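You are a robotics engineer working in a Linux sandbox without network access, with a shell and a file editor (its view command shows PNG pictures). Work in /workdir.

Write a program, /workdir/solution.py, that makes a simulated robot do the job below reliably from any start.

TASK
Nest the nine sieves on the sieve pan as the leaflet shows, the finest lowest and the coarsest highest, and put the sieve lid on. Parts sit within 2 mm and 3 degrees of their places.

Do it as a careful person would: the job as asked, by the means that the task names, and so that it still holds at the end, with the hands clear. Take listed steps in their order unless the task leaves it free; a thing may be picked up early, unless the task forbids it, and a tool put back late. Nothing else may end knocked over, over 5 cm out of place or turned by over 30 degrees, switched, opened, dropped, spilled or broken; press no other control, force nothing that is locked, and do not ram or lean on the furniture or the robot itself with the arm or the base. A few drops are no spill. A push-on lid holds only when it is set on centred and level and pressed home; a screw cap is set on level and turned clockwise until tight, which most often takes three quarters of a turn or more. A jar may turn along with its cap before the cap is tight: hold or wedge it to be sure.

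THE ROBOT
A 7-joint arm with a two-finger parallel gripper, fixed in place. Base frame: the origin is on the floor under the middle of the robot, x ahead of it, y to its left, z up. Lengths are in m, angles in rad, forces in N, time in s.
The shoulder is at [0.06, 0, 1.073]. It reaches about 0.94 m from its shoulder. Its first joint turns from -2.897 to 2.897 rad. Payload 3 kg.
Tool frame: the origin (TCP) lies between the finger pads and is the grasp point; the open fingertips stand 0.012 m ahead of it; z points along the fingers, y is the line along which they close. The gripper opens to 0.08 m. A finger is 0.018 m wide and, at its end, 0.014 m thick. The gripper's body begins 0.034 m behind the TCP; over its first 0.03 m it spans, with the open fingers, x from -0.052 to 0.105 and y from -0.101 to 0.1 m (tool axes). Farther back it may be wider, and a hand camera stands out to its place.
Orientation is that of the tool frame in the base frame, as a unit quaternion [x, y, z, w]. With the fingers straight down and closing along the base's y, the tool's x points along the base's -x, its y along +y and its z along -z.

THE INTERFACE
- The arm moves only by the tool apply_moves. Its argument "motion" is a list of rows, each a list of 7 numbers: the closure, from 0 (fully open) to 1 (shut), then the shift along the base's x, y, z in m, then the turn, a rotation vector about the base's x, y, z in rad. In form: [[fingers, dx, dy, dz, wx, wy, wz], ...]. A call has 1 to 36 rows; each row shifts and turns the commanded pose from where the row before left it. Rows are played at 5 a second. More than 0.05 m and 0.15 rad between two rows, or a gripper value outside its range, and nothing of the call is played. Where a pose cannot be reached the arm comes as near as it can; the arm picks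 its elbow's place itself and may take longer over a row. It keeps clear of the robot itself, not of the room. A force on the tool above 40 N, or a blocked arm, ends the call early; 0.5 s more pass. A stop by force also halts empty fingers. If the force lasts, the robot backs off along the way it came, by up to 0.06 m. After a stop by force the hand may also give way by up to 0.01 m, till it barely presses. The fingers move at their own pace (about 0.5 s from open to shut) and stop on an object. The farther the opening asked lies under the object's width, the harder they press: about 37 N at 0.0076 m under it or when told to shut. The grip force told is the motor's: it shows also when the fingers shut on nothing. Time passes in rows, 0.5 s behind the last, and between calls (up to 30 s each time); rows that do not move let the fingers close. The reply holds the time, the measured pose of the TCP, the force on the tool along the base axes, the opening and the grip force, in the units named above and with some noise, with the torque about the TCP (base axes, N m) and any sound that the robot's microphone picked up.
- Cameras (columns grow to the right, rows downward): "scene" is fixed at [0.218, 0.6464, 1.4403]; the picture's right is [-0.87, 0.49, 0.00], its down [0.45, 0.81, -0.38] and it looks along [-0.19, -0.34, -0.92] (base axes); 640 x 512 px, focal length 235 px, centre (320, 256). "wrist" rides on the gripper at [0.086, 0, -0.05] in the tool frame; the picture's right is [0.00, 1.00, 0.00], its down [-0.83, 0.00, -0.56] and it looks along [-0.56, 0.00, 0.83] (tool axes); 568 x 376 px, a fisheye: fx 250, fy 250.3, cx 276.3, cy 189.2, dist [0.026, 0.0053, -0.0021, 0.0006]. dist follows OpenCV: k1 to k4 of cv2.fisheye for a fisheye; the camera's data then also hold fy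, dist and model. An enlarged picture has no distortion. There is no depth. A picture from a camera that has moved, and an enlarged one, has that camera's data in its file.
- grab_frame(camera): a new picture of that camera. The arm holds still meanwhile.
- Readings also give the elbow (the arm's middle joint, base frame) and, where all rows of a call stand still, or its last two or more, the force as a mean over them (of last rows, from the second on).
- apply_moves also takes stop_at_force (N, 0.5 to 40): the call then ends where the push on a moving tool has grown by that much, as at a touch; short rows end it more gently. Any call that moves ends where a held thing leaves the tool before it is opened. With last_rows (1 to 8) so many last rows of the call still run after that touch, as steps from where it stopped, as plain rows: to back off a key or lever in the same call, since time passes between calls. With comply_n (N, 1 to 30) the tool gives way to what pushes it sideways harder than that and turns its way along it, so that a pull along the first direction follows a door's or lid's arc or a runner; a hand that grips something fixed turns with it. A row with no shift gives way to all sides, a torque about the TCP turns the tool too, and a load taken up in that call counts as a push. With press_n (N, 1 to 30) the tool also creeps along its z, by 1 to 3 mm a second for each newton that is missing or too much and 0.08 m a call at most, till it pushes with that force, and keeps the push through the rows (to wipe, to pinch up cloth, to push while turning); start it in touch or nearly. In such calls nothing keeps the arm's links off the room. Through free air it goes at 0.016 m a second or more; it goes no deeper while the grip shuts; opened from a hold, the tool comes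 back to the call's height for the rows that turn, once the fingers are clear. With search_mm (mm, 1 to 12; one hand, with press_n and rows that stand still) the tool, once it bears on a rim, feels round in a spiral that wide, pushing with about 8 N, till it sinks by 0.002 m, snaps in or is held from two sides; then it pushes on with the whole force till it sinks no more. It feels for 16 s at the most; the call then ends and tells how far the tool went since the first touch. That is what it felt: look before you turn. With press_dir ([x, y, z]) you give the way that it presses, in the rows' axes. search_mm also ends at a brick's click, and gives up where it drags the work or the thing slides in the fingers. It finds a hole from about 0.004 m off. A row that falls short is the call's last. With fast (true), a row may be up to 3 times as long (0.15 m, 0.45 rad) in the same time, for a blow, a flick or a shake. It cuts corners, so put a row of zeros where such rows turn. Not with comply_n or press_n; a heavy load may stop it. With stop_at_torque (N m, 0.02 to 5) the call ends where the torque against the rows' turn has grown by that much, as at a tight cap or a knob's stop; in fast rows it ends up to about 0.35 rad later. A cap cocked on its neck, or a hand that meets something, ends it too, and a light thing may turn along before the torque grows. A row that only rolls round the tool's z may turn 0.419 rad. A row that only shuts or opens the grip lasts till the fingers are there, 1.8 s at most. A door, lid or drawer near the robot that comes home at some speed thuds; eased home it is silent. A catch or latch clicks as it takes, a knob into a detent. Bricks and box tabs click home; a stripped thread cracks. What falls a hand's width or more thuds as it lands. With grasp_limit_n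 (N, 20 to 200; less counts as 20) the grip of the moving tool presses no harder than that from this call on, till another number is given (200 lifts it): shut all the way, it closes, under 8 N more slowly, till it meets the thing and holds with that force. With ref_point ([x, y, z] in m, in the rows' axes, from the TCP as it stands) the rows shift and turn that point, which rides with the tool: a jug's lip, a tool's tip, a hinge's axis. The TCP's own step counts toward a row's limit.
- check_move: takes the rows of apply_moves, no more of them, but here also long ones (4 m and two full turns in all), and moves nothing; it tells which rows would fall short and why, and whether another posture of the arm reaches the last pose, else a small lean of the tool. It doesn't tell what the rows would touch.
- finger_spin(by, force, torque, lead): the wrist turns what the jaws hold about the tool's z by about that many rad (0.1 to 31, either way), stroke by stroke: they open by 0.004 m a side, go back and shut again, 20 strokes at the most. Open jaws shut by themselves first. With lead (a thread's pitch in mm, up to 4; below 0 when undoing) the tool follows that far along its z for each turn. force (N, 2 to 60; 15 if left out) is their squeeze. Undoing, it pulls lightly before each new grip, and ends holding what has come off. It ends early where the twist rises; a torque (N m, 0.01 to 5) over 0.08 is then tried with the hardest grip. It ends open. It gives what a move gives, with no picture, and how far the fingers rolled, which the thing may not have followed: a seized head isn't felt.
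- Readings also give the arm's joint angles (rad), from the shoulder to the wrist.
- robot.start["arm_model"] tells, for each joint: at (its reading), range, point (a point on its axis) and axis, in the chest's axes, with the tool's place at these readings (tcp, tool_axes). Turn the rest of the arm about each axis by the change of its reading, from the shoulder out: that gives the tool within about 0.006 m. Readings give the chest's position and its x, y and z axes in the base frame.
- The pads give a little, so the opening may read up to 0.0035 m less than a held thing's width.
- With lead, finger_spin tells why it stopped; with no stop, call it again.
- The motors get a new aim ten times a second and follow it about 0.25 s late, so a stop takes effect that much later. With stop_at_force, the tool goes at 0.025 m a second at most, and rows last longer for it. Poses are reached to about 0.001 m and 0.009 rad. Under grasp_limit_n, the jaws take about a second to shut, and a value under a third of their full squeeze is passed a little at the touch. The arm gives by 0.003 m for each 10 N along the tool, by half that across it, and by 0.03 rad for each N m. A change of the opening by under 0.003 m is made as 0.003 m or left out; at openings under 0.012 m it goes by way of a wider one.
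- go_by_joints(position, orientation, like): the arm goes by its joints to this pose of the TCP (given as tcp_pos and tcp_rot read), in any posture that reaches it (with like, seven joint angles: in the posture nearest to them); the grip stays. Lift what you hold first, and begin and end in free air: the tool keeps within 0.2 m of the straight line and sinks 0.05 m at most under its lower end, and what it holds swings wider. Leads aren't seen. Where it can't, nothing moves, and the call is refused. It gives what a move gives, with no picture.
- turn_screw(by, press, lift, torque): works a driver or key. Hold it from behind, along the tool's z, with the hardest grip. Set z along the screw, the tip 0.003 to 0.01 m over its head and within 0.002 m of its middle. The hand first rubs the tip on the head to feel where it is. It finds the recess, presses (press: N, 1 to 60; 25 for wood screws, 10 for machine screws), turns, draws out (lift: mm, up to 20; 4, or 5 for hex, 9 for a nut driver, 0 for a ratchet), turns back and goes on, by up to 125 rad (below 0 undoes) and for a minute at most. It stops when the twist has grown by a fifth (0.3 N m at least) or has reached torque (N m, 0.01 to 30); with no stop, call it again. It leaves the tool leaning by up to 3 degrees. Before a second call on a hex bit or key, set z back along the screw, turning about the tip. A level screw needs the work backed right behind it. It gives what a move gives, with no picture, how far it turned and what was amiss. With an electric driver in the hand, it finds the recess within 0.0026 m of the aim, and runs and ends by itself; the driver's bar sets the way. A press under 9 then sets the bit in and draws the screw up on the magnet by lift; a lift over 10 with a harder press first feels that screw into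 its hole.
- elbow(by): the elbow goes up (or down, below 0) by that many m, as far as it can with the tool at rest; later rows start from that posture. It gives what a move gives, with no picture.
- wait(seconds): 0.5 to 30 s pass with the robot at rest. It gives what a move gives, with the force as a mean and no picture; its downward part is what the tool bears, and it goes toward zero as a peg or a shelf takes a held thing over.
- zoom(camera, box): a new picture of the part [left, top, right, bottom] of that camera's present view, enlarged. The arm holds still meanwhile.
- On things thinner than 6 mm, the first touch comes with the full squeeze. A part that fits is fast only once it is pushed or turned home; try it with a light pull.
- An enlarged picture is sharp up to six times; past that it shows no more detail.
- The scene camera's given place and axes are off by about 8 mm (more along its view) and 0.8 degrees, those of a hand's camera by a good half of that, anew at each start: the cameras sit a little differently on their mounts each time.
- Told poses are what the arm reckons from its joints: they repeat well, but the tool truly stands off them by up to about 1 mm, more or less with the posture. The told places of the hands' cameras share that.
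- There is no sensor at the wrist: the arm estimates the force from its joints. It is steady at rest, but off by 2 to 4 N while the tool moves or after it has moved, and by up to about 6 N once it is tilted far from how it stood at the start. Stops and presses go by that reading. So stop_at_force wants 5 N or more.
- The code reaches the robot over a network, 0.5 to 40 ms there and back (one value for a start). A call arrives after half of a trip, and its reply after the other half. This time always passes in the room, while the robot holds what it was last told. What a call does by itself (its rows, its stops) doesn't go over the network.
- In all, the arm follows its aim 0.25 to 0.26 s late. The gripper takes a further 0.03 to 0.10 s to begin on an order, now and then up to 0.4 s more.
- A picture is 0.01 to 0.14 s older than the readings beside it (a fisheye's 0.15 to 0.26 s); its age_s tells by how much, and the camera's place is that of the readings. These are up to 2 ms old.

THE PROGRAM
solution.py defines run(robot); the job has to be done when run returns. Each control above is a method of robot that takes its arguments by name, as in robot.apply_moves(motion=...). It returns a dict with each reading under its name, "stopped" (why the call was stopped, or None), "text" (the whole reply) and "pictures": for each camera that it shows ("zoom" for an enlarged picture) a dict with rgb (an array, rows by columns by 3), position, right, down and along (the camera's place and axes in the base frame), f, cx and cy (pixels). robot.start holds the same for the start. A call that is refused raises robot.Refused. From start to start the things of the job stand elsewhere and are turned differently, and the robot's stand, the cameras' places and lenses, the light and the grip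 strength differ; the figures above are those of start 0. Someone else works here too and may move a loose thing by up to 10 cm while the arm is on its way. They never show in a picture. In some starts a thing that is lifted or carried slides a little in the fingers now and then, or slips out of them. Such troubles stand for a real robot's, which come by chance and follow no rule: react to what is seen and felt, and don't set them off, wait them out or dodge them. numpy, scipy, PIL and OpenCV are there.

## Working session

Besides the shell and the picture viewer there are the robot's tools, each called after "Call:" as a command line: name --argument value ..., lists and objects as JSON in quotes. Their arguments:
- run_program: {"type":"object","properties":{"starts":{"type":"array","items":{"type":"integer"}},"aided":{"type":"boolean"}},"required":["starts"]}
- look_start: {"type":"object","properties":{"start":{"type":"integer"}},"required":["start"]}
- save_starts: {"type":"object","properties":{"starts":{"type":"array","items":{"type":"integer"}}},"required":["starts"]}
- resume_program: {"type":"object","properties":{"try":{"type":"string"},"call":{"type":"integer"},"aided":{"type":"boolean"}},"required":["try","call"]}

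Start 0 reads:
time_s: 0.0
tcp_pos: [0.0218, 0.4595, 1.0876]
tcp_rot: [-0.001, 1.0, 0.0, 0.0]
contact_force: [0.0, 0.0, 0.0]
torque: [0.0, 0.0, 0.0]
gripper_width: 0.0801
gripper_force: 0.1
joint angles: [0.824, -0.384, 0.763, 2.316, 0.29, 1.126, 1.419]
elbow: [-0.0249, -0.007, 1.3881]
chest position: [-0.0, 0.0, 1.0729]
chest axes: [[1.0, 0.0, 0.0], [0.0, 1.0, 0.0], [0.0, 0.0, 1.0]]
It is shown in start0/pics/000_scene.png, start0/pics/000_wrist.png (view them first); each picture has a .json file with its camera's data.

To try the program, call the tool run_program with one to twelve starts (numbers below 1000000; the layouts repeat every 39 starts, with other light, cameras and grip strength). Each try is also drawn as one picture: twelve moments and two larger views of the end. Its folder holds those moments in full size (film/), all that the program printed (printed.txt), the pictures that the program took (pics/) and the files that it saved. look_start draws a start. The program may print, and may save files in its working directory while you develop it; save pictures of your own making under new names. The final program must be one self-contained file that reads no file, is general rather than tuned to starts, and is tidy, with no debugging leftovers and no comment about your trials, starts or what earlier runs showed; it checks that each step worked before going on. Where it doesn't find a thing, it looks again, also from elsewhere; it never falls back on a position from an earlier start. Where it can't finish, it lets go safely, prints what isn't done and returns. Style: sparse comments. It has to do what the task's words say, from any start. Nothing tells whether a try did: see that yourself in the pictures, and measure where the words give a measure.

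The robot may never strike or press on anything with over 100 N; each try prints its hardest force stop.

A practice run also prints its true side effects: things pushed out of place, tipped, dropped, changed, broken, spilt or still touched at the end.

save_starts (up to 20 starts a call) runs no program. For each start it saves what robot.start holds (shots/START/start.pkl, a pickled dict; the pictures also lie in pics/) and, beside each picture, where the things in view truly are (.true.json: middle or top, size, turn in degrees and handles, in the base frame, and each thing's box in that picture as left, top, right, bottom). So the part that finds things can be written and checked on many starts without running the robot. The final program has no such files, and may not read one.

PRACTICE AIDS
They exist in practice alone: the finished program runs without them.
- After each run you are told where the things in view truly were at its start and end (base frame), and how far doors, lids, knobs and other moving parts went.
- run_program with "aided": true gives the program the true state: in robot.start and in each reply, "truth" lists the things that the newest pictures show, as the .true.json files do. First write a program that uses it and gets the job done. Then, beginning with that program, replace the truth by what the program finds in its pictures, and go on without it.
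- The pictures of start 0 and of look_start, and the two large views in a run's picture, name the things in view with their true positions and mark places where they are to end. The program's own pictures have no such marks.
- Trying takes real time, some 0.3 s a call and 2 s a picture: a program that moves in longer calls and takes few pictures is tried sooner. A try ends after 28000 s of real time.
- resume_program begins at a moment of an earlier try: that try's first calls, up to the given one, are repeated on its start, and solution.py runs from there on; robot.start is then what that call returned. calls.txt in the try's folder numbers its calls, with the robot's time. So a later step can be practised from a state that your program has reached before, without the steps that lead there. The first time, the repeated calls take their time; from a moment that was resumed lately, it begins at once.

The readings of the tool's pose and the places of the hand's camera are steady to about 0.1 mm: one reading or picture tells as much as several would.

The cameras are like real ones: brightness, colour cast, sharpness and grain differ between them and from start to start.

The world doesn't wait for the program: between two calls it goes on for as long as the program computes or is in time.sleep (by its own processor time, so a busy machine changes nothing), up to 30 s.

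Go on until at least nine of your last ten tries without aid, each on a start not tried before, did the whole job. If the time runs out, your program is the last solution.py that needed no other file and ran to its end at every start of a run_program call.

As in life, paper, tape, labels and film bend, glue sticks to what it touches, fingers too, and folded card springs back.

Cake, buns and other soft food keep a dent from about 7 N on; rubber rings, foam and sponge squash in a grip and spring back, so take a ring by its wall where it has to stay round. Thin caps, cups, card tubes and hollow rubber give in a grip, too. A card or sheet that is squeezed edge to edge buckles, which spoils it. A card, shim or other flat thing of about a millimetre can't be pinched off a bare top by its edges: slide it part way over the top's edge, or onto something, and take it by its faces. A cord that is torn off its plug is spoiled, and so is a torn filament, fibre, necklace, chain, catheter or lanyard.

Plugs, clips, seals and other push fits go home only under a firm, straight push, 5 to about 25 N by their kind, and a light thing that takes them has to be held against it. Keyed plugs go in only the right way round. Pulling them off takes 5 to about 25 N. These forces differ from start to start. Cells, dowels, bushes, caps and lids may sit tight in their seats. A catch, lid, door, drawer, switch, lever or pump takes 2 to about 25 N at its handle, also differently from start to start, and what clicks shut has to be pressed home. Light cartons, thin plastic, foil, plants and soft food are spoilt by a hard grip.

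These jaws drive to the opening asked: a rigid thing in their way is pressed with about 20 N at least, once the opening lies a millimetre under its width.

```bash
cd /workdir; ls -laR . | head -50; cat start0/pics/*.json; nproc; free -g; python3 -c "import cv2,numpy,scipy;print(cv2.__version__,numpy.__version__,scipy.__version__)"
```

```text
.:
total 16
drwxr-xr-x  4 agent agent 4096 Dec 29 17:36 .
drwxr-xr-x 22 root  root  4096 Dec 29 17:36 ..
drwxr-xr-x  2 agent agent 4096 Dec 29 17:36 pics
drwxr-xr-x  3 agent agent 4096 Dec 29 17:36 start0

./pics:
total 8
drwxr-xr-x 2 agent agent 4096 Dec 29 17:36 .
drwxr-xr-x 4 agent agent 4096 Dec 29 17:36 ..

./start0:
total 12
drwxr-xr-x 3 agent agent 4096 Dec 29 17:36 .
drwxr-xr-x 4 agent agent 4096 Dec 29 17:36 ..
drwxr-xr-x 2 agent agent 4096 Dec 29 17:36 pics

./start0/pics:
total 852
drwxr-xr-x 2 agent agent   4096 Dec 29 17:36 .
drwxr-xr-x 3 agent agent   4096 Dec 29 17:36 ..
-rw-r--r-- 1 agent agent    195 Jan  1  1970 000_scene.json
-rw-r--r-- 1 agent agent 529222 Jan  1  1970 000_scene.png
-rw-r--r-- 1 agent agent    270 Jan  1  1970 000_wrist.json
-rw-r--r-- 1 agent agent 319938 Jan  1  1970 000_wrist.png
{"position": [0.218, 0.6464, 1.4403], "right": [-0.873, 0.4877, 0.0], "down": [0.4501, 0.8058, -0.3847], "along": [-0.1876, -0.3359, -0.923], "f": 234.8, "cx": 320.0, "cy": 256.0, "age_s": 0.028}{"position": [-0.0662, 0.4596, 1.1386], "right": [-0.0013, 1.0, -0.0004], "down": [0.827, 0.0012, 0.5622], "along": [0.5622, 0.0003, -0.827], "f": 250.0, "cx": 276.3, "cy": 189.2, "fy": 250.3, "dist": [0.026, 0.0053, -0.0021, 0.0006], "model": "fisheye", "age_s": 0.209}2
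               total        used        free      shared  buff/cache   available
Mem:               3           0           3           0           0           3
Swap:              0           0           0
4.12.0 2.3.5 1.16.1
```

View /workdir/start0/pics/000_scene.png

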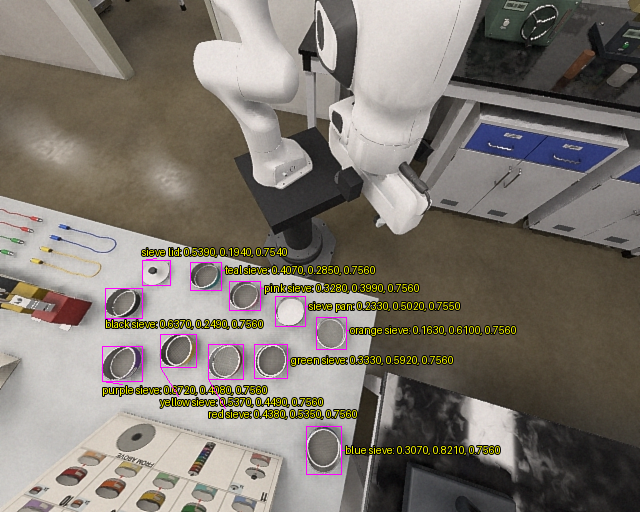

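View /workdir/start0/pics/000_wrist.png

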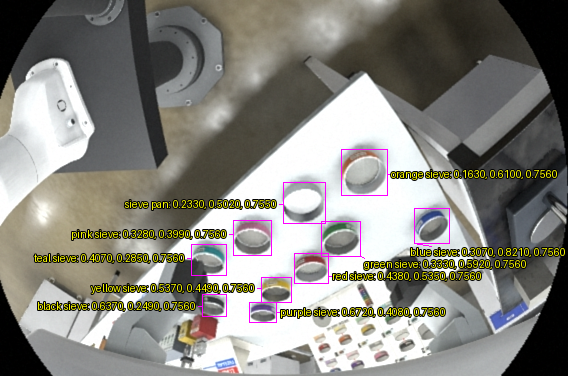

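Call:
save_starts --starts '[0,1,2,3,4,5,6,7,8,9,10,11,12,13,14,15,16,17,18,19]'

```text
shots/0: start.pkl, pics/000_scene.true.json, pics/000_wrist.true.json
shots/1: start.pkl, pics/000_scene.true.json, pics/000_wrist.true.json
shots/2: start.pkl, pics/000_scene.true.json, pics/000_wrist.true.json
shots/3: start.pkl, pics/000_scene.true.json, pics/000_wrist.true.json
shots/4: start.pkl, pics/000_scene.true.json, pics/000_wrist.true.json
shots/5: start.pkl, pics/000_scene.true.json, pics/000_wrist.true.json
shots/6: start.pkl, pics/000_scene.true.json, pics/000_wrist.true.json
shots/7: start.pkl, pics/000_scene.true.json, pics/000_wrist.true.json
shots/8: start.pkl, pics/000_scene.true.json, pics/000_wrist.true.json
shots/9: start.pkl, pics/000_scene.true.json, pics/000_wrist.true.json
shots/10: start.pkl, pics/000_scene.true.json, pics/000_wrist.true.json
shots/11: start.pkl, pics/000_scene.true.json, pics/000_wrist.true.json
shots/12: start.pkl, pics/000_scene.true.json, pics/000_wrist.true.json
shots/13: start.pkl, pics/000_scene.true.json, pics/000_wrist.true.json
shots/14: start.pkl, pics/000_scene.true.json, pics/000_wrist.true.json
shots/15: start.pkl, pics/000_scene.true.json, pics/000_wrist.true.json
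shots/16: start.pkl, pics/000_scene.true.json, pics/000_wrist.true.json
shots/17: start.pkl, pics/000_scene.true.json, pics/000_wrist.true.json
shots/18: start.pkl, pics/000_scene.true.json, pics/000_wrist.true.json
shots/19: start.pkl, pics/000_scene.true.json, pics/000_wrist.true.json
```

Call:
look_start --start 1

```text
time_s: 0.0
tcp_pos: [0.0362, 0.4977, 1.036]
tcp_rot: [0.0, 1.0, 0.002, 0.0]
contact_force: [0.0, 0.0, 0.0]
torque: [0.0, 0.0, 0.0]
gripper_width: 0.0799
gripper_force: 0.0
joint angles: [0.972, -0.134, 0.634, 2.29, 0.098, 0.96, 1.545]
elbow: [0.033, 0.047, 1.395]
chest position: [-0.0001, 0.0001, 1.073]
chest axes: [[1.0, 0.0, 0.0], [0.0, 1.0, 0.0], [0.0, 0.0, 1.0]]
pictures: runs/002_start1/pics/000_scene.png, runs/002_start1/pics/000_wrist.png
```

Call:
save_starts --starts '[20,21,22,23,24,25,26,27,28,29,30,31,32,33,34,35,36,37,38]'

```text
shots/20: start.pkl, pics/000_scene.true.json, pics/000_wrist.true.json
shots/21: start.pkl, pics/000_scene.true.json, pics/000_wrist.true.json
shots/22: start.pkl, pics/000_scene.true.json, pics/000_wrist.true.json
shots/23: start.pkl, pics/000_scene.true.json, pics/000_wrist.true.json
shots/24: start.pkl, pics/000_scene.true.json, pics/000_wrist.true.json
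shots/25: start.pkl, pics/000_scene.true.json, pics/000_wrist.true.json
shots/26: start.pkl, pics/000_scene.true.json, pics/000_wrist.true.json
shots/27: start.pkl, pics/000_scene.true.json, pics/000_wrist.true.json
shots/28: start.pkl, pics/000_scene.true.json, pics/000_wrist.true.json
shots/29: start.pkl, pics/000_scene.true.json, pics/000_wrist.true.json
shots/30: start.pkl, pics/000_scene.true.json, pics/000_wrist.true.json
shots/31: start.pkl, pics/000_scene.true.json, pics/000_wrist.true.json
shots/32: start.pkl, pics/000_scene.true.json, pics/000_wrist.true.json
shots/33: start.pkl, pics/000_scene.true.json, pics/000_wrist.true.json
shots/34: start.pkl, pics/000_scene.true.json, pics/000_wrist.true.json
shots/35: start.pkl, pics/000_scene.true.json, pics/000_wrist.true.json
shots/36: start.pkl, pics/000_scene.true.json, pics/000_wrist.true.json
shots/37: start.pkl, pics/000_scene.true.json, pics/000_wrist.true.json
shots/38: start.pkl, pics/000_scene.true.json, pics/000_wrist.true.json
```

```bash
cd /workdir; cat shots/0/pics/000_scene.true.json; echo; python3 -c "
import pickle
d=pickle.load(open('shots/0/start.pkl','rb'))
for k,v in d.items():
    if k=='pictures':
        for c,p in v.items():
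            print(c,{a:(b.shape if a=='rgb' else b) for a,b in p.items()})
    else: print(k,repr(v))
"; ls shots/0/pics
```

```text
{"time_s": 0.0, "things": [{"name": "sieve pan", "centre": [0.233, 0.502, 0.755], "size": [0.081, 0.08, 0.03], "yaw": 167.0, "tilt": 0, "foot_top_z": [0.74, 0.77], "box": [275, 296, 305, 326]}, {"name": "black sieve", "centre": [0.637, 0.249, 0.756], "size": [0.081, 0.08, 0.033], "yaw": -61.0, "tilt": 0, "foot_top_z": [0.74, 0.773], "box": [105, 288, 142, 318]}, {"name": "pink sieve", "centre": [0.328, 0.399, 0.756], "size": [0.081, 0.08, 0.033], "yaw": 168.0, "tilt": 0, "foot_top_z": [0.74, 0.773], "box": [229, 281, 260, 310]}, {"name": "purple sieve", "centre": [0.672, 0.408, 0.756], "size": [0.081, 0.08, 0.033], "yaw": 23.0, "tilt": 0, "foot_top_z": [0.74, 0.773], "box": [102, 346, 142, 381]}, {"name": "blue sieve", "centre": [0.307, 0.821, 0.756], "size": [0.081, 0.08, 0.033], "yaw": 174.0, "tilt": 0, "foot_top_z": [0.74, 0.773], "box": [306, 426, 341, 474]}, {"name": "teal sieve", "centre": [0.407, 0.285, 0.756], "size": [0.081, 0.08, 0.033], "yaw": 114.0, "tilt": 0, "foot_top_z": [0.74, 0.773], "box": [190, 262, 221, 290]}, {"name": "green sieve", "centre": [0.333, 0.592, 0.756], "size": [0.081, 0.08, 0.033], "yaw": 58.0, "tilt": 0, "foot_top_z": [0.74, 0.773], "box": [254, 344, 287, 378]}, {"name": "yellow sieve", "centre": [0.537, 0.449, 0.756], "size": [0.081, 0.08, 0.033], "yaw": -74.0, "tilt": 0, "foot_top_z": [0.74, 0.773], "box": [160, 334, 196, 367]}, {"name": "orange sieve", "centre": [0.163, 0.61, 0.756], "size": [0.081, 0.08, 0.033], "yaw": 115.0, "tilt": 0, "foot_top_z": [0.74, 0.773], "box": [316, 317, 346, 349]}, {"name": "red sieve", "centre": [0.438, 0.535, 0.756], "size": [0.081, 0.08, 0.033], "yaw": 139.0, "tilt": 0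, "foot_top_z": [0.74, 0.773], "box": [208, 344, 243, 379]}, {"name": "sieve lid", "centre": [0.539, 0.194, 0.754], "size": [0.081, 0.08, 0.029], "yaw": 40.0, "tilt": 0, "foot_top_z": [0.74, 0.769], "box": [142, 260, 170, 285]}]}
stopped None
text 'time_s: 0.0\ntcp_pos: [0.0218, 0.4595, 1.0876]\ntcp_rot: [-0.001, 1.0, 0.0, 0.0]\ncontact_force: [0.0, 0.0, 0.0]\ntorque: [0.0, 0.0, 0.0]\ngripper_width: 0.0801\ngripper_force: 0.1\njoint angles: [0.824, -0.384, 0.763, 2.316, 0.29, 1.126, 1.419]\nelbow: [-0.0249, -0.007, 1.3881]\nchest position: [-0.0, 0.0, 1.0729]\nchest axes: [[1.0, 0.0, 0.0], [0.0, 1.0, 0.0], [0.0, 0.0, 1.0]]'
time_s 0.0
tcp_pos [0.0218, 0.4595, 1.0876]
tcp_rot [-0.001, 1.0, 0.0, 0.0]
contact_force [0.0, 0.0, 0.0]
torque [0.0, 0.0, 0.0]
gripper_width 0.0801
gripper_force 0.1
joint angles [0.824, -0.384, 0.763, 2.316, 0.29, 1.126, 1.419]
elbow [-0.0249, -0.007, 1.3881]
chest position [-0.0, 0.0, 1.0729]
chest axes [[1.0, 0.0, 0.0], [0.0, 1.0, 0.0], [0.0, 0.0, 1.0]]
scene {'position': array([0.218 , 0.6464, 1.4403]), 'right': array([-0.873 ,  0.4877,  0.    ]), 'down': array([ 0.4501,  0.8058, -0.3847]), 'along': array([-0.1876, -0.3359, -0.923 ]), 'f': 234.8, 'cx': 320.0, 'cy': 256.0, 'age_s': 0.028, 'rgb': (512, 640, 3)}
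wrist {'position': array([-0.0662,  0.4596,  1.1386]), 'right': array([-1.3e-03,  1.0e+00, -4.0e-04]), 'down': array([0.827 , 0.0012, 0.5622]), 'along': array([ 5.622e-01,  3.000e-04, -8.270e-01]), 'f': 250.0, 'cx': 276.3, 'cy': 189.2, 'fy': 250.3, 'dist': array([ 0.026 ,  0.0053, -0.0021,  0.0006]), 'model': 'fisheye', 'age_s': 0.209, 'rgb': (376, 568, 3)}
arm_model {'at': [0.8238, -0.38327, 0.76271, 2.31605, 0.29025, 1.12644, 1.4193], 'range': [[-2.86234, 2.86234], [-1.72788, 1.72788], [-2.86234, 2.86234], [0.10472, 3.03687], [-2.86234, 2.86234], [-0.57596, 3.12414], [-3.64774, 2.07694]], 'point': [[0.06, 0.0, 0.0], [0.06, 0.0, 0.0], [-0.0203, -0.0867, 0.2931], [-0.0245, -0.0074, 0.3154], [0.0089, 0.3725, 0.2215], [0.0089, 0.3725, 0.2215], [0.022, 0.4595, 0.1145]], 'axis': [[0.0, 0.0, 1.0], [-0.7338, 0.6794, 0.0], [-0.2541, -0.2744, 0.9274], [-0.9658, 0.0211, -0.2583], [0.1346, 0.8926, -0.4302], [-0.9888, 0.1491, 0.0], [-0.0001, -0.0005, -1.0]], 'slides': [False, False, False, False, False, False, False], 'tcp': [0.022, 0.4594, 0.0145], 'tool_axes': [[-1.0, -0.0018, 0.0001], [-0.0018, 1.0, -0.0005], [-0.0001, -0.0005, -1.0]]}
000_scene.json
000_scene.png
000_scene.true.json
000_wrist.json
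000_wrist.png
000_wrist.true.json
```

View /workdir/runs/002_start1/pics/000_scene.png

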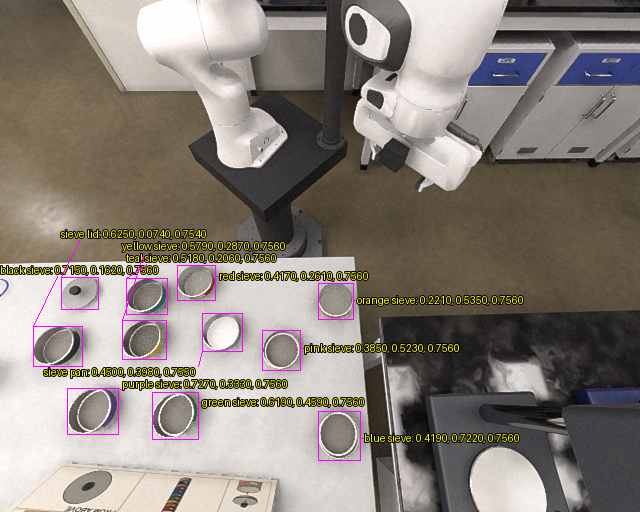

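```bash
cd /workdir; mkdir -p tmp; cat > tmp/mont.py <<'E'
import pickle,json,numpy as np,cv2
for g in range(4):
    ims=[]
    for s in range(g*12,min(39,g*12+12)):
        d=pickle.load(open(f'shots/{s}/start.pkl','rb'))
        im=d['pictures']['scene']['rgb'][:,:,::-1].copy()
        im=cv2.resize(im,(480,384),interpolation=cv2.INTER_AREA)
        cv2.putText(im,str(s),(5,25),0,1,(0,0,255),2)
        ims.append(im)
    while len(ims)<12: ims.append(ims[0]*0)
    cv2.imwrite(f'tmp/m{g}.jpg',np.vstack([np.hstack(ims[i*4:i*4+4]) for i in range(3)]))
for s in range(39):
    d=pickle.load(open(f'shots/{s}/start.pkl','rb'))
    t=json.load(open(f'shots/{s}/pics/000_scene.true.json'))['things']
    c=np.array([x['centre'] for x in t])
    D=np.linalg.norm(c[:,None,:2]-c[None,:,:2],axis=2)+np.eye(len(c))
    r=np.linalg.norm(c[:,:2]-[0.06,0],axis=1)
    p=d['pictures']['scene']
    pan=[x for x in t if 'pan' in x['name']]
    print(s,len(t),'tcp',d['tcp_pos'],'cam',p['position'],'f',p['f'],'mind %.3f r %.2f %.2f'%(D.min(),r.min(),r.max()),set(tuple(x['size']) for x in t),t[0]['foot_top_z'], pan[0]['centre'][:2] if pan else None, set(x['tilt'] for x in t))
E
python3 tmp/mont.py
```

```text
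0 11 tcp [0.0218, 0.4595, 1.0876] cam [0.218  0.6464 1.4403] f 234.8 mind 0.112 r 0.45 0.86 {(0.081, 0.08, 0.033), (0.081, 0.08, 0.029), (0.081, 0.08, 0.03)} [0.74, 0.77] [0.233, 0.502] {0}
1 11 tcp [0.0362, 0.4977, 1.036] cam [0.3967 0.647  1.4404] f 299.3 mind 0.101 r 0.44 0.81 {(0.081, 0.08, 0.033), (0.081, 0.08, 0.029), (0.081, 0.08, 0.03)} [0.74, 0.77] [0.45, 0.398] {0}
2 11 tcp [0.3616, 0.3235, 1.0553] cam [0.0544 0.499  1.2806] f 214.5 mind 0.115 r 0.40 0.75 {(0.081, 0.08, 0.033), (0.081, 0.08, 0.029), (0.081, 0.08, 0.03)} [0.74, 0.77] [0.354, 0.578] {0}
3 11 tcp [0.0308, 0.544, 0.9939] cam [0.2206 0.6472 1.44  ] f 273.0 mind 0.120 r 0.39 0.77 {(0.081, 0.08, 0.033), (0.081, 0.08, 0.029), (0.081, 0.08, 0.03)} [0.74, 0.77] [0.146, 0.593] {0}Traceback (most recent call last):
  File "/workdir/tmp/mont.py", line 20, in <module>
    print(s,len(t),'tcp',d['tcp_pos'],'cam',p['position'],'f',p['f'],'mind %.3f r %.2f %.2f'%(D.min(),r.min(),r.max()),set(tuple(x['size']) for x in t),t[0]['foot_top_z'], pan[0]['centre'][:2] if pan else None, set(x['tilt'] for x in t))
                                                                                                                       ~~~^^^^^^^^^^^^^^^^^^^^^^^^^^^^^
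  File "/workdir/tmp/mont.py", line 20, in <genexpr>
    print(s,len(t),'tcp',d['tcp_pos'],'cam',p['position'],'f',p['f'],'mind %.3f r %.2f %.2f'%(D.min(),r.min(),r.max()),set(tuple(x['size']) for x in t),t[0]['foot_top_z'], pan[0]['centre'][:2] if pan else None, set(x['tilt'] for x in t))
                                                                                                                                 ~^^^^^^^^
KeyError: 'size'
```

View /workdir/tmp/m0.jpg

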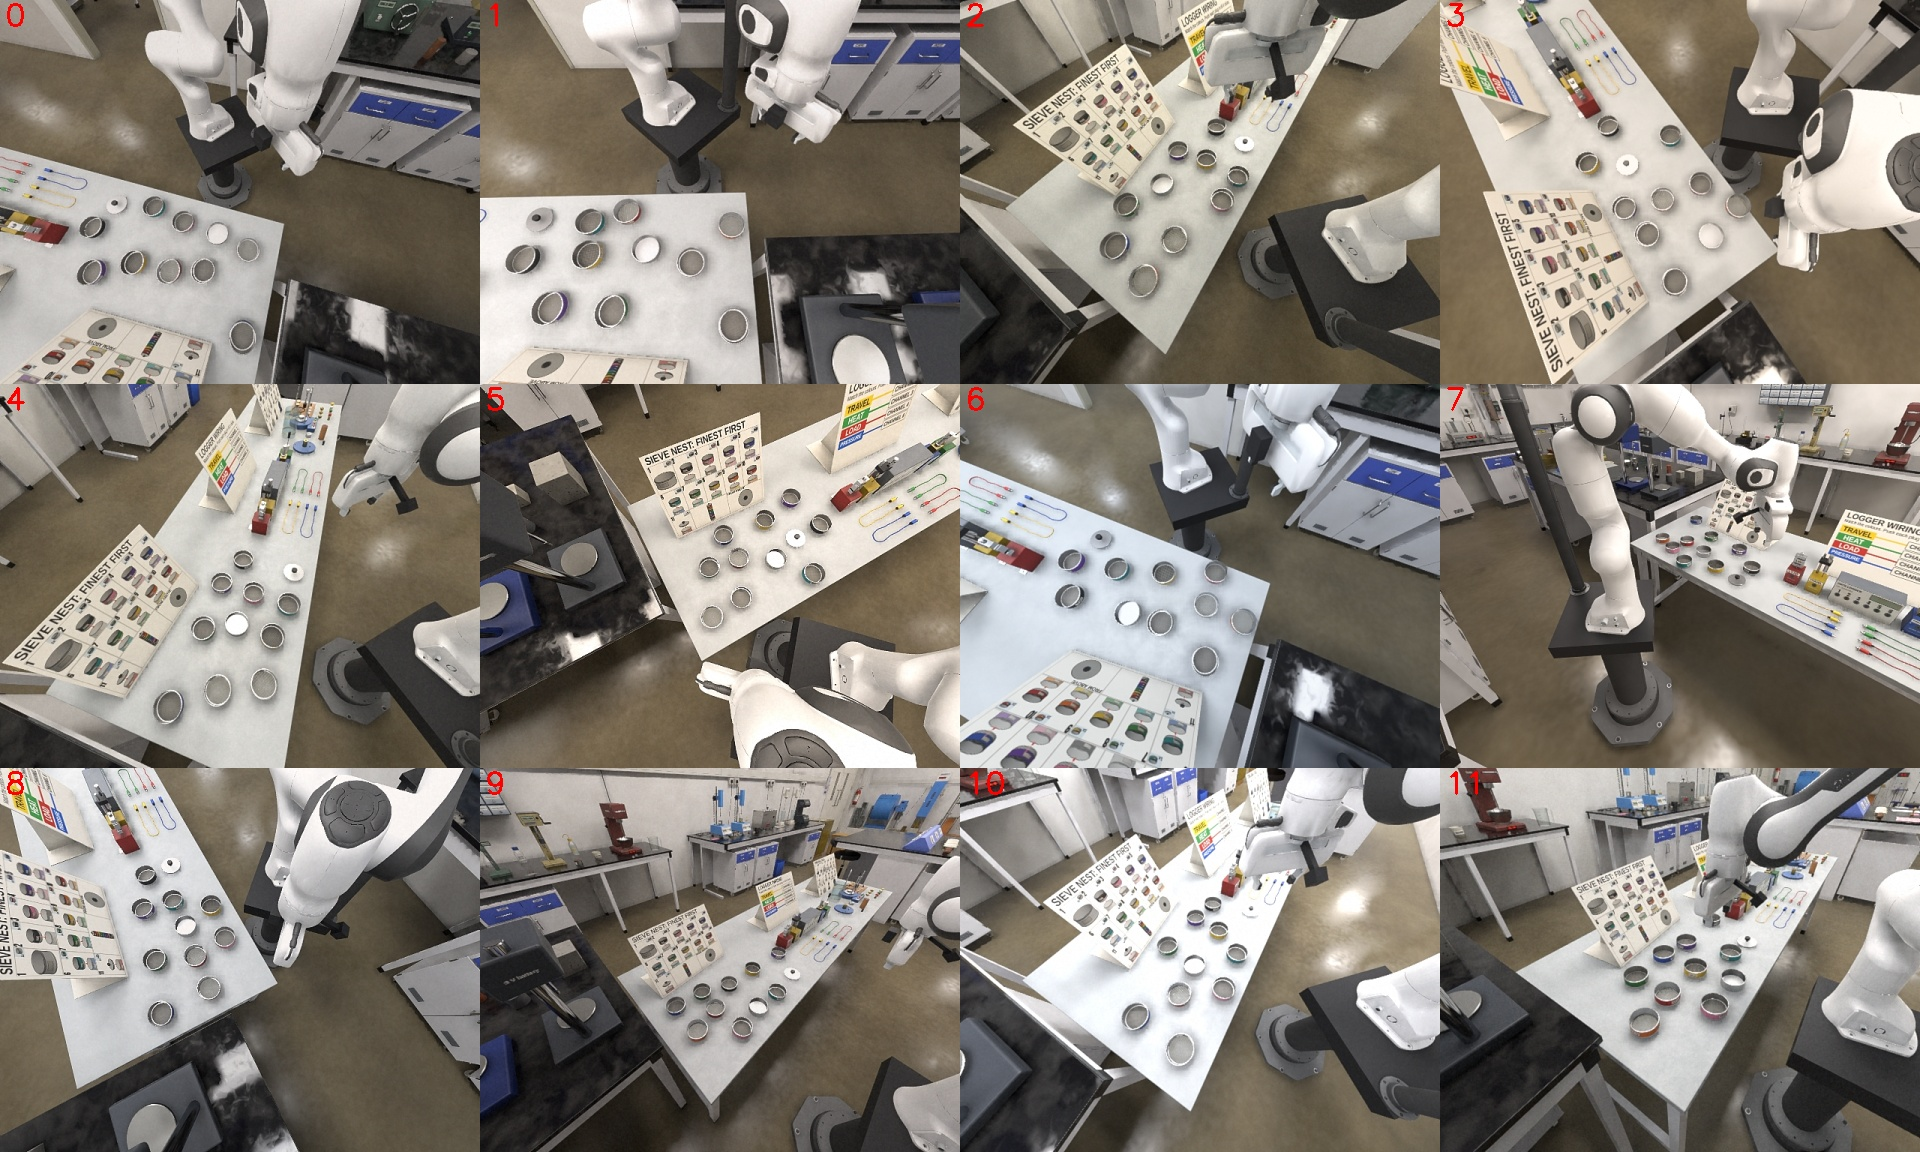

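```bash
cd /workdir; cat > tmp/stat.py <<'E'
import pickle,json,numpy as np,cv2
np.set_printoptions(precision=3,suppress=True)
for s in range(39):
    d=pickle.load(open(f'shots/{s}/start.pkl','rb'))
    T={}
    for cam in ('wrist','scene'):
        for x in json.load(open(f'shots/{s}/pics/000_{cam}.true.json'))['things']:
            T[x['name']]=x
    oth=[x for x in T.values() if 'sieve' not in x['name'] or 'size' not in x]
    t=[x for x in T.values() if 'sieve' in x['name'] and 'size' in x]
    c=np.array([x['centre'] for x in t])
    D=np.linalg.norm(c[:,None,:2]-c[None,:,:2],axis=2)+np.eye(len(c))
    r=np.linalg.norm(c[:,:2]-[0.06,0],axis=1)
    a=np.degrees(np.arctan2(c[:,1],c[:,0]-.06))
    p=d['pictures']['scene']
    pan=[x for x in t if 'pan' in x['name']]
    print(s,len(t),'tcp',d['tcp_pos'],d['tcp_rot'],'cam',p['position'],'f',p['f'],'mind %.3f r %.2f %.2f a %.0f %.0f'%(D.min(),r.min(),r.max(),a.min(),a.max()),set(tuple(x['size']) for x in t).__len__(),t[0]['foot_top_z'][0], pan[0]['centre'][:2] if pan else None, d['chest position'][2],[x['name'] for x in oth])
E
python3 tmp/stat.py; cat shots/4/pics/000_scene.true.json
```

```text
0 11 tcp [0.0218, 0.4595, 1.0876] [-0.001, 1.0, 0.0, 0.0] cam [0.218 0.646 1.44 ] f 234.8 mind 0.112 r 0.45 0.86 a 22 80 3 0.74 [0.233, 0.502] 1.0729 []
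1 11 tcp [0.0362, 0.4977, 1.036] [0.0, 1.0, 0.002, 0.0] cam [0.397 0.647 1.44 ] f 299.3 mind 0.101 r 0.44 0.81 a 7 73 3 0.74 [0.45, 0.398] 1.073 []
2 11 tcp [0.3616, 0.3235, 1.0553] [0.0, 1.0, 0.0, 0.0] cam [0.054 0.499 1.281] f 214.5 mind 0.115 r 0.40 0.75 a 27 90 3 0.74 [0.354, 0.578] 1.0729 []
3 11 tcp [0.0308, 0.544, 0.9939] [-0.001, 1.0, -0.001, 0.0] cam [0.221 0.647 1.44 ] f 273.0 mind 0.120 r 0.39 0.77 a 26 88 3 0.74 [0.146, 0.593] 1.0731 []
4 11 tcp [0.4627, 0.18, 1.0798] [-0.001, 1.0, 0.0, 0.001] cam [0.225 0.647 1.441] f 269.6 mind 0.115 r 0.50 0.87 a 31 75 3 0.74 [0.418, 0.565] 1.073 ['blue lead']
5 11 tcp [-0.046, 0.4081, 0.9931] [0.0, 1.0, 0.0, 0.0] cam [0.053 0.501 1.44 ] f 245.5 mind 0.116 r 0.34 0.69 a 22 89 3 0.74 [0.357, 0.353] 1.0733 []
6 11 tcp [-0.0278, 0.4039, 1.0466] [0.0, 1.0, 0.0, 0.0] cam [0.219 0.647 1.28 ] f 214.5 mind 0.112 r 0.43 0.75 a 27 89 3 0.74 [0.411, 0.513] 1.0729 []
7 11 tcp [0.5523, 0.0445, 1.0519] [-0.001, 1.0, 0.0, 0.001] cam [ 0.221 -0.642  1.444] f 313.1 mind 0.105 r 0.41 0.88 a 20 75 3 0.74 [0.43, 0.413] 1.0731 ['blue lead', 'yellow lead', 'blue plug']
8 11 tcp [-0.0036, 0.4207, 1.004] [0.0, 1.0, 0.0, 0.0] cam [0.051 0.647 1.44 ] f 256.6 mind 0.111 r 0.35 0.75 a 16 79 3 0.74 [0.343, 0.385] 1.0729 []
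9 11 tcp [0.3433, -0.1882, 1.0645] [0.001, 1.0, 0.0, 0.0] cam [0.406 0.495 1.443] f 246.6 mind 0.108 r 0.55 0.86 a -24 26 3 0.74 [0.617, 0.061] 1.0729 []
10 11 tcp [0.3638, 0.376, 1.049] [-0.004, 1.0, 0.0, 0.001] cam [0.055 0.649 1.281] f 214.5 mind 0.123 r 0.51 0.82 a 26 87 3 0.74 [0.349, 0.589] 1.0729 []
11 12 tcp [0.4469, 0.1265, 0.9972] [0.001, 1.0, 0.0, 0.0] cam [0.225 0.643 1.284] f 315.7 mind 0.116 r 0.34 0.80 a -25 39 4 0.74 [0.391, 0.076] 1.073 []
12 11 tcp [0.2408, 0.4451, 0.983] [0.0, 1.0, 0.0, 0.0] cam [0.399 0.646 1.28 ] f 267.1 mind 0.118 r 0.45 0.81 a 25 86 3 0.74 [0.351, 0.509] 1.073 []
13 11 tcp [0.3544, 0.1615, 1.03] [0.0, 1.0, 0.0, 0.0] cam [0.053 0.498 1.44 ] f 246.3 mind 0.121 r 0.42 0.77 a 23 91 3 0.74 [0.356, 0.648] 1.073 ['blue lead']
14 11 tcp [0.2021, 0.3457, 1.0804] [0.0, 1.0, 0.0, 0.0] cam [0.397 0.648 1.44 ] f 268.6 mind 0.109 r 0.42 0.81 a 27 87 3 0.74 [0.362, 0.517] 1.073 []
15 11 tcp [0.241, 0.4493, 0.9933] [0.0, 1.0, 0.0, 0.0] cam [ 0.398 -0.491  1.445] f 241.0 mind 0.119 r 0.39 0.76 a 31 89 3 0.74 [0.317, 0.449] 1.073 []
16 11 tcp [0.2465, 0.375, 1.0596] [0.001, 1.0, 0.0, -0.001] cam [0.219 0.647 1.44 ] f 271.0 mind 0.121 r 0.41 0.77 a 27 94 3 0.74 [0.281, 0.479] 1.0731 []
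17 11 tcp [0.4384, 0.2074, 1.0747] [0.0, 1.0, 0.0, 0.0] cam [0.052 0.646 1.441] f 232.0 mind 0.109 r 0.43 0.77 a 22 87 3 0.74 [0.322, 0.518] 1.073 ['blue lead', 'yellow lead']
18 11 tcp [-0.0413, 0.478, 1.0141] [0.0, 1.0, 0.0, -0.001] cam [0.395 0.646 1.441] f 242.4 mind 0.122 r 0.37 0.64 a 11 94 3 0.74 [0.3, 0.299] 1.073 []
19 11 tcp [0.0453, 0.3717, 0.9883] [0.001, 1.0, -0.001, 0.0] cam [0.399 0.496 1.44 ] f 214.5 mind 0.109 r 0.40 0.75 a 21 85 3 0.74 [0.245, 0.351] 1.0729 []
20 11 tcp [0.3958, 0.0878, 1.0264] [0.001, 1.0, 0.0, 0.0] cam [0.052 0.644 1.442] f 264.2 mind 0.114 r 0.30 0.70 a -26 48 3 0.74 [0.431, 0.149] 1.0731 []
21 11 tcp [0.0866, 0.3956, 1.0642] [0.0, 1.0, 0.0, 0.0] cam [0.219 0.646 1.44 ] f 278.7 mind 0.114 r 0.52 0.81 a 17 79 3 0.74 [0.56, 0.423] 1.0731 []
22 11 tcp [0.39, 0.2834, 1.0487] [-0.001, 1.0, 0.001, 0.001] cam [0.401 0.496 1.44 ] f 290.7 mind 0.121 r 0.53 0.88 a -18 37 3 0.74 [0.727, 0.165] 1.0729 []
23 11 tcp [-0.1457, 0.4623, 1.0729] [0.0, 1.0, -0.001, 0.001] cam [0.396 0.645 1.282] f 220.9 mind 0.123 r 0.36 0.74 a 20 94 3 0.74 [0.272, 0.511] 1.0731 []
24 11 tcp [0.3238, 0.4569, 1.0701] [0.0, 1.0, 0.0, 0.0] cam [ 0.397 -0.492  1.444] f 272.9 mind 0.114 r 0.50 0.81 a 19 81 3 0.74 [0.594, 0.37] 1.073 []
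25 11 tcp [0.2073, 0.4225, 0.9963] [0.0, 1.0, 0.0, 0.0] cam [0.4   0.646 1.28 ] f 252.7 mind 0.121 r 0.43 0.73 a 16 79 3 0.74 [0.306, 0.355] 1.073 []
26 11 tcp [0.4034, 0.2694, 0.9949] [0.0, 1.0, 0.0, 0.0] cam [ 0.222 -0.491  1.445] f 328.3 mind 0.128 r 0.41 0.75 a 20 81 3 0.74 [0.452, 0.471] 1.0731 []
27 11 tcp [0.1833, 0.4068, 1.0429] [-0.001, 1.0, 0.0, 0.0] cam [0.399 0.645 1.281] f 258.4 mind 0.123 r 0.42 0.70 a 17 80 3 0.74 [0.493, 0.427] 1.073 []
28 12 tcp [0.5015, -0.0678, 1.0696] [0.0, 1.0, 0.0, 0.001] cam [0.056 0.494 1.284] f 299.7 mind 0.109 r 0.34 0.81 a -35 39 4 0.74 [0.639, 0.1] 1.0731 []
29 11 tcp [0.4207, 0.2421, 1.0669] [0.0, 1.0, 0.0, 0.0] cam [0.221 0.646 1.44 ] f 259.7 mind 0.115 r 0.40 0.78 a 33 92 3 0.74 [0.36, 0.479] 1.073 []
30 11 tcp [0.0535, 0.3917, 1.0228] [0.0, 1.0, 0.0, 0.0] cam [ 0.402 -0.49   1.446] f 250.6 mind 0.126 r 0.41 0.83 a 17 89 3 0.74 [0.491, 0.562] 1.0731 []
31 11 tcp [0.1702, 0.4148, 0.9976] [0.0, 1.0, 0.0, 0.0] cam [0.397 0.646 1.281] f 276.4 mind 0.117 r 0.32 0.73 a 26 95 3 0.74 [0.222, 0.416] 1.0729 []
32 11 tcp [0.2016, 0.4074, 1.0234] [0.0, 1.0, 0.0, 0.0] cam [0.222 0.644 1.282] f 331.6 mind 0.118 r 0.36 0.79 a -6 53 3 0.74 [0.441, 0.242] 1.073 ['height gauge', 'height gauge probe']
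33 11 tcp [0.0957, 0.5433, 1.0608] [0.0, 1.0, 0.0, 0.0] cam [0.221 0.648 1.44 ] f 317.2 mind 0.120 r 0.45 0.77 a 29 92 3 0.74 [0.338, 0.507] 1.0731 []
34 11 tcp [0.3887, 0.2906, 0.9924] [0.0, 1.0, 0.0, 0.0] cam [ 0.054 -0.492  1.284] f 254.8 mind 0.107 r 0.54 0.88 a -27 33 3 0.74 [0.645, 0.069] 1.0732 []
35 11 tcp [0.3748, 0.308, 1.0366] [0.0, 1.0, 0.0, 0.001] cam [0.054 0.501 1.44 ] f 291.6 mind 0.116 r 0.50 0.81 a 36 87 3 0.74 [0.316, 0.426] 1.073 []
36 11 tcp [-0.0488, 0.4068, 1.0251] [-0.003, 1.0, -0.001, 0.002] cam [0.398 0.646 1.44 ] f 310.1 mind 0.122 r 0.40 0.68 a 17 88 3 0.74 [0.298, 0.324] 1.073 []
37 11 tcp [0.4556, 0.2001, 1.0031] [0.0, 1.0, 0.0, 0.0] cam [ 0.397 -0.641  1.447] f 328.1 mind 0.124 r 0.43 0.83 a 25 89 3 0.74 [0.355, 0.566] 1.0731 ['blue lead', 'yellow lead', 'blue plug', 'yellow plug']
38 11 tcp [0.4695, 0.2954, 1.0704] [0.0, 1.0, 0.0, 0.0] cam [0.054 0.646 1.442] f 307.9 mind 0.105 r 0.47 0.77 a 16 72 3 0.74 [0.359, 0.358] 1.073 []
{"time_s": 0.0, "things": [{"name": "sieve pan", "centre": [0.418, 0.565, 0.755], "size": [0.081, 0.08, 0.03], "yaw": -45.0, "tilt": 0, "foot_top_z": [0.74, 0.77], "box": [300, 303, 332, 337]}, {"name": "black sieve", "centre": [0.644, 0.423, 0.756], "size": [0.081, 0.08, 0.033], "yaw": 91.0, "tilt": 0, "foot_top_z": [0.74, 0.773], "box": [311, 221, 338, 248]}, {"name": "pink sieve", "centre": [0.494, 0.457, 0.756], "size": [0.081, 0.08, 0.033], "yaw": 137.0, "tilt": 0, "foot_top_z": [0.74, 0.773], "box": [324, 263, 353, 294]}, {"name": "purple sieve", "centre": [0.585, 0.546, 0.756], "size": [0.081, 0.08, 0.033], "yaw": 58.0, "tilt": 0, "foot_top_z": [0.74, 0.773], "box": [281, 251, 310, 280]}, {"name": "blue sieve", "centre": [0.292, 0.843, 0.756], "size": [0.081, 0.08, 0.033], "yaw": 45.0, "tilt": 0, "foot_top_z":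 [0.74, 0.773], "box": [204, 407, 246, 454]}, {"name": "teal sieve", "centre": [0.396, 0.368, 0.756], "size": [0.081, 0.08, 0.033], "yaw": -34.0, "tilt": 0, "foot_top_z": [0.74, 0.773], "box": [369, 278, 401, 309]}, {"name": "green sieve", "centre": [0.454, 0.674, 0.756], "size": [0.081, 0.08, 0.033], "yaw": 47.0, "tilt": 0, "foot_top_z": [0.74, 0.773], "box": [254, 309, 288, 343]}, {"name": "yellow sieve", "centre": [0.326, 0.479, 0.756], "size": [0.081, 0.08, 0.033], "yaw": 33.0, "tilt": 0, "foot_top_z": [0.74, 0.773], "box": [347, 319, 381, 354]}, {"name": "orange sieve", "centre": [0.265, 0.703, 0.756], "size": [0.081, 0.08, 0.033], "yaw": 114.0, "tilt": 0, "foot_top_z": [0.74, 0.773], "box": [271, 387, 309, 430]}, {"name": "red sieve", "centre": [0.217, 0.575, 0.756], "size": [0.081, 0.08, 0.033], "yaw": -165.0, "tilt": 0, "foot_top_z": [0.74, 0.773], "box": [334, 379, 371, 421]}, {"name": "sieve lid", "centre": [0.505, 0.267, 0.754], "size": [0.081, 0.08, 0.029], "yaw": -174.0, "tilt": 0, "foot_top_z": [0.74, 0.769], "box": [378, 240, 405, 263]}, {"name": "blue lead", "centre": [0.696, 0.054, 0.743], "corners": [[0.747, -0.027, 0.747], [0.776, 0.003, 0.747], [0.656, 0.118, 0.742], [0.629, 0.094, 0.742]], "top_z": 0.747, "box": [400, 167, 421, 205]}]}
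```

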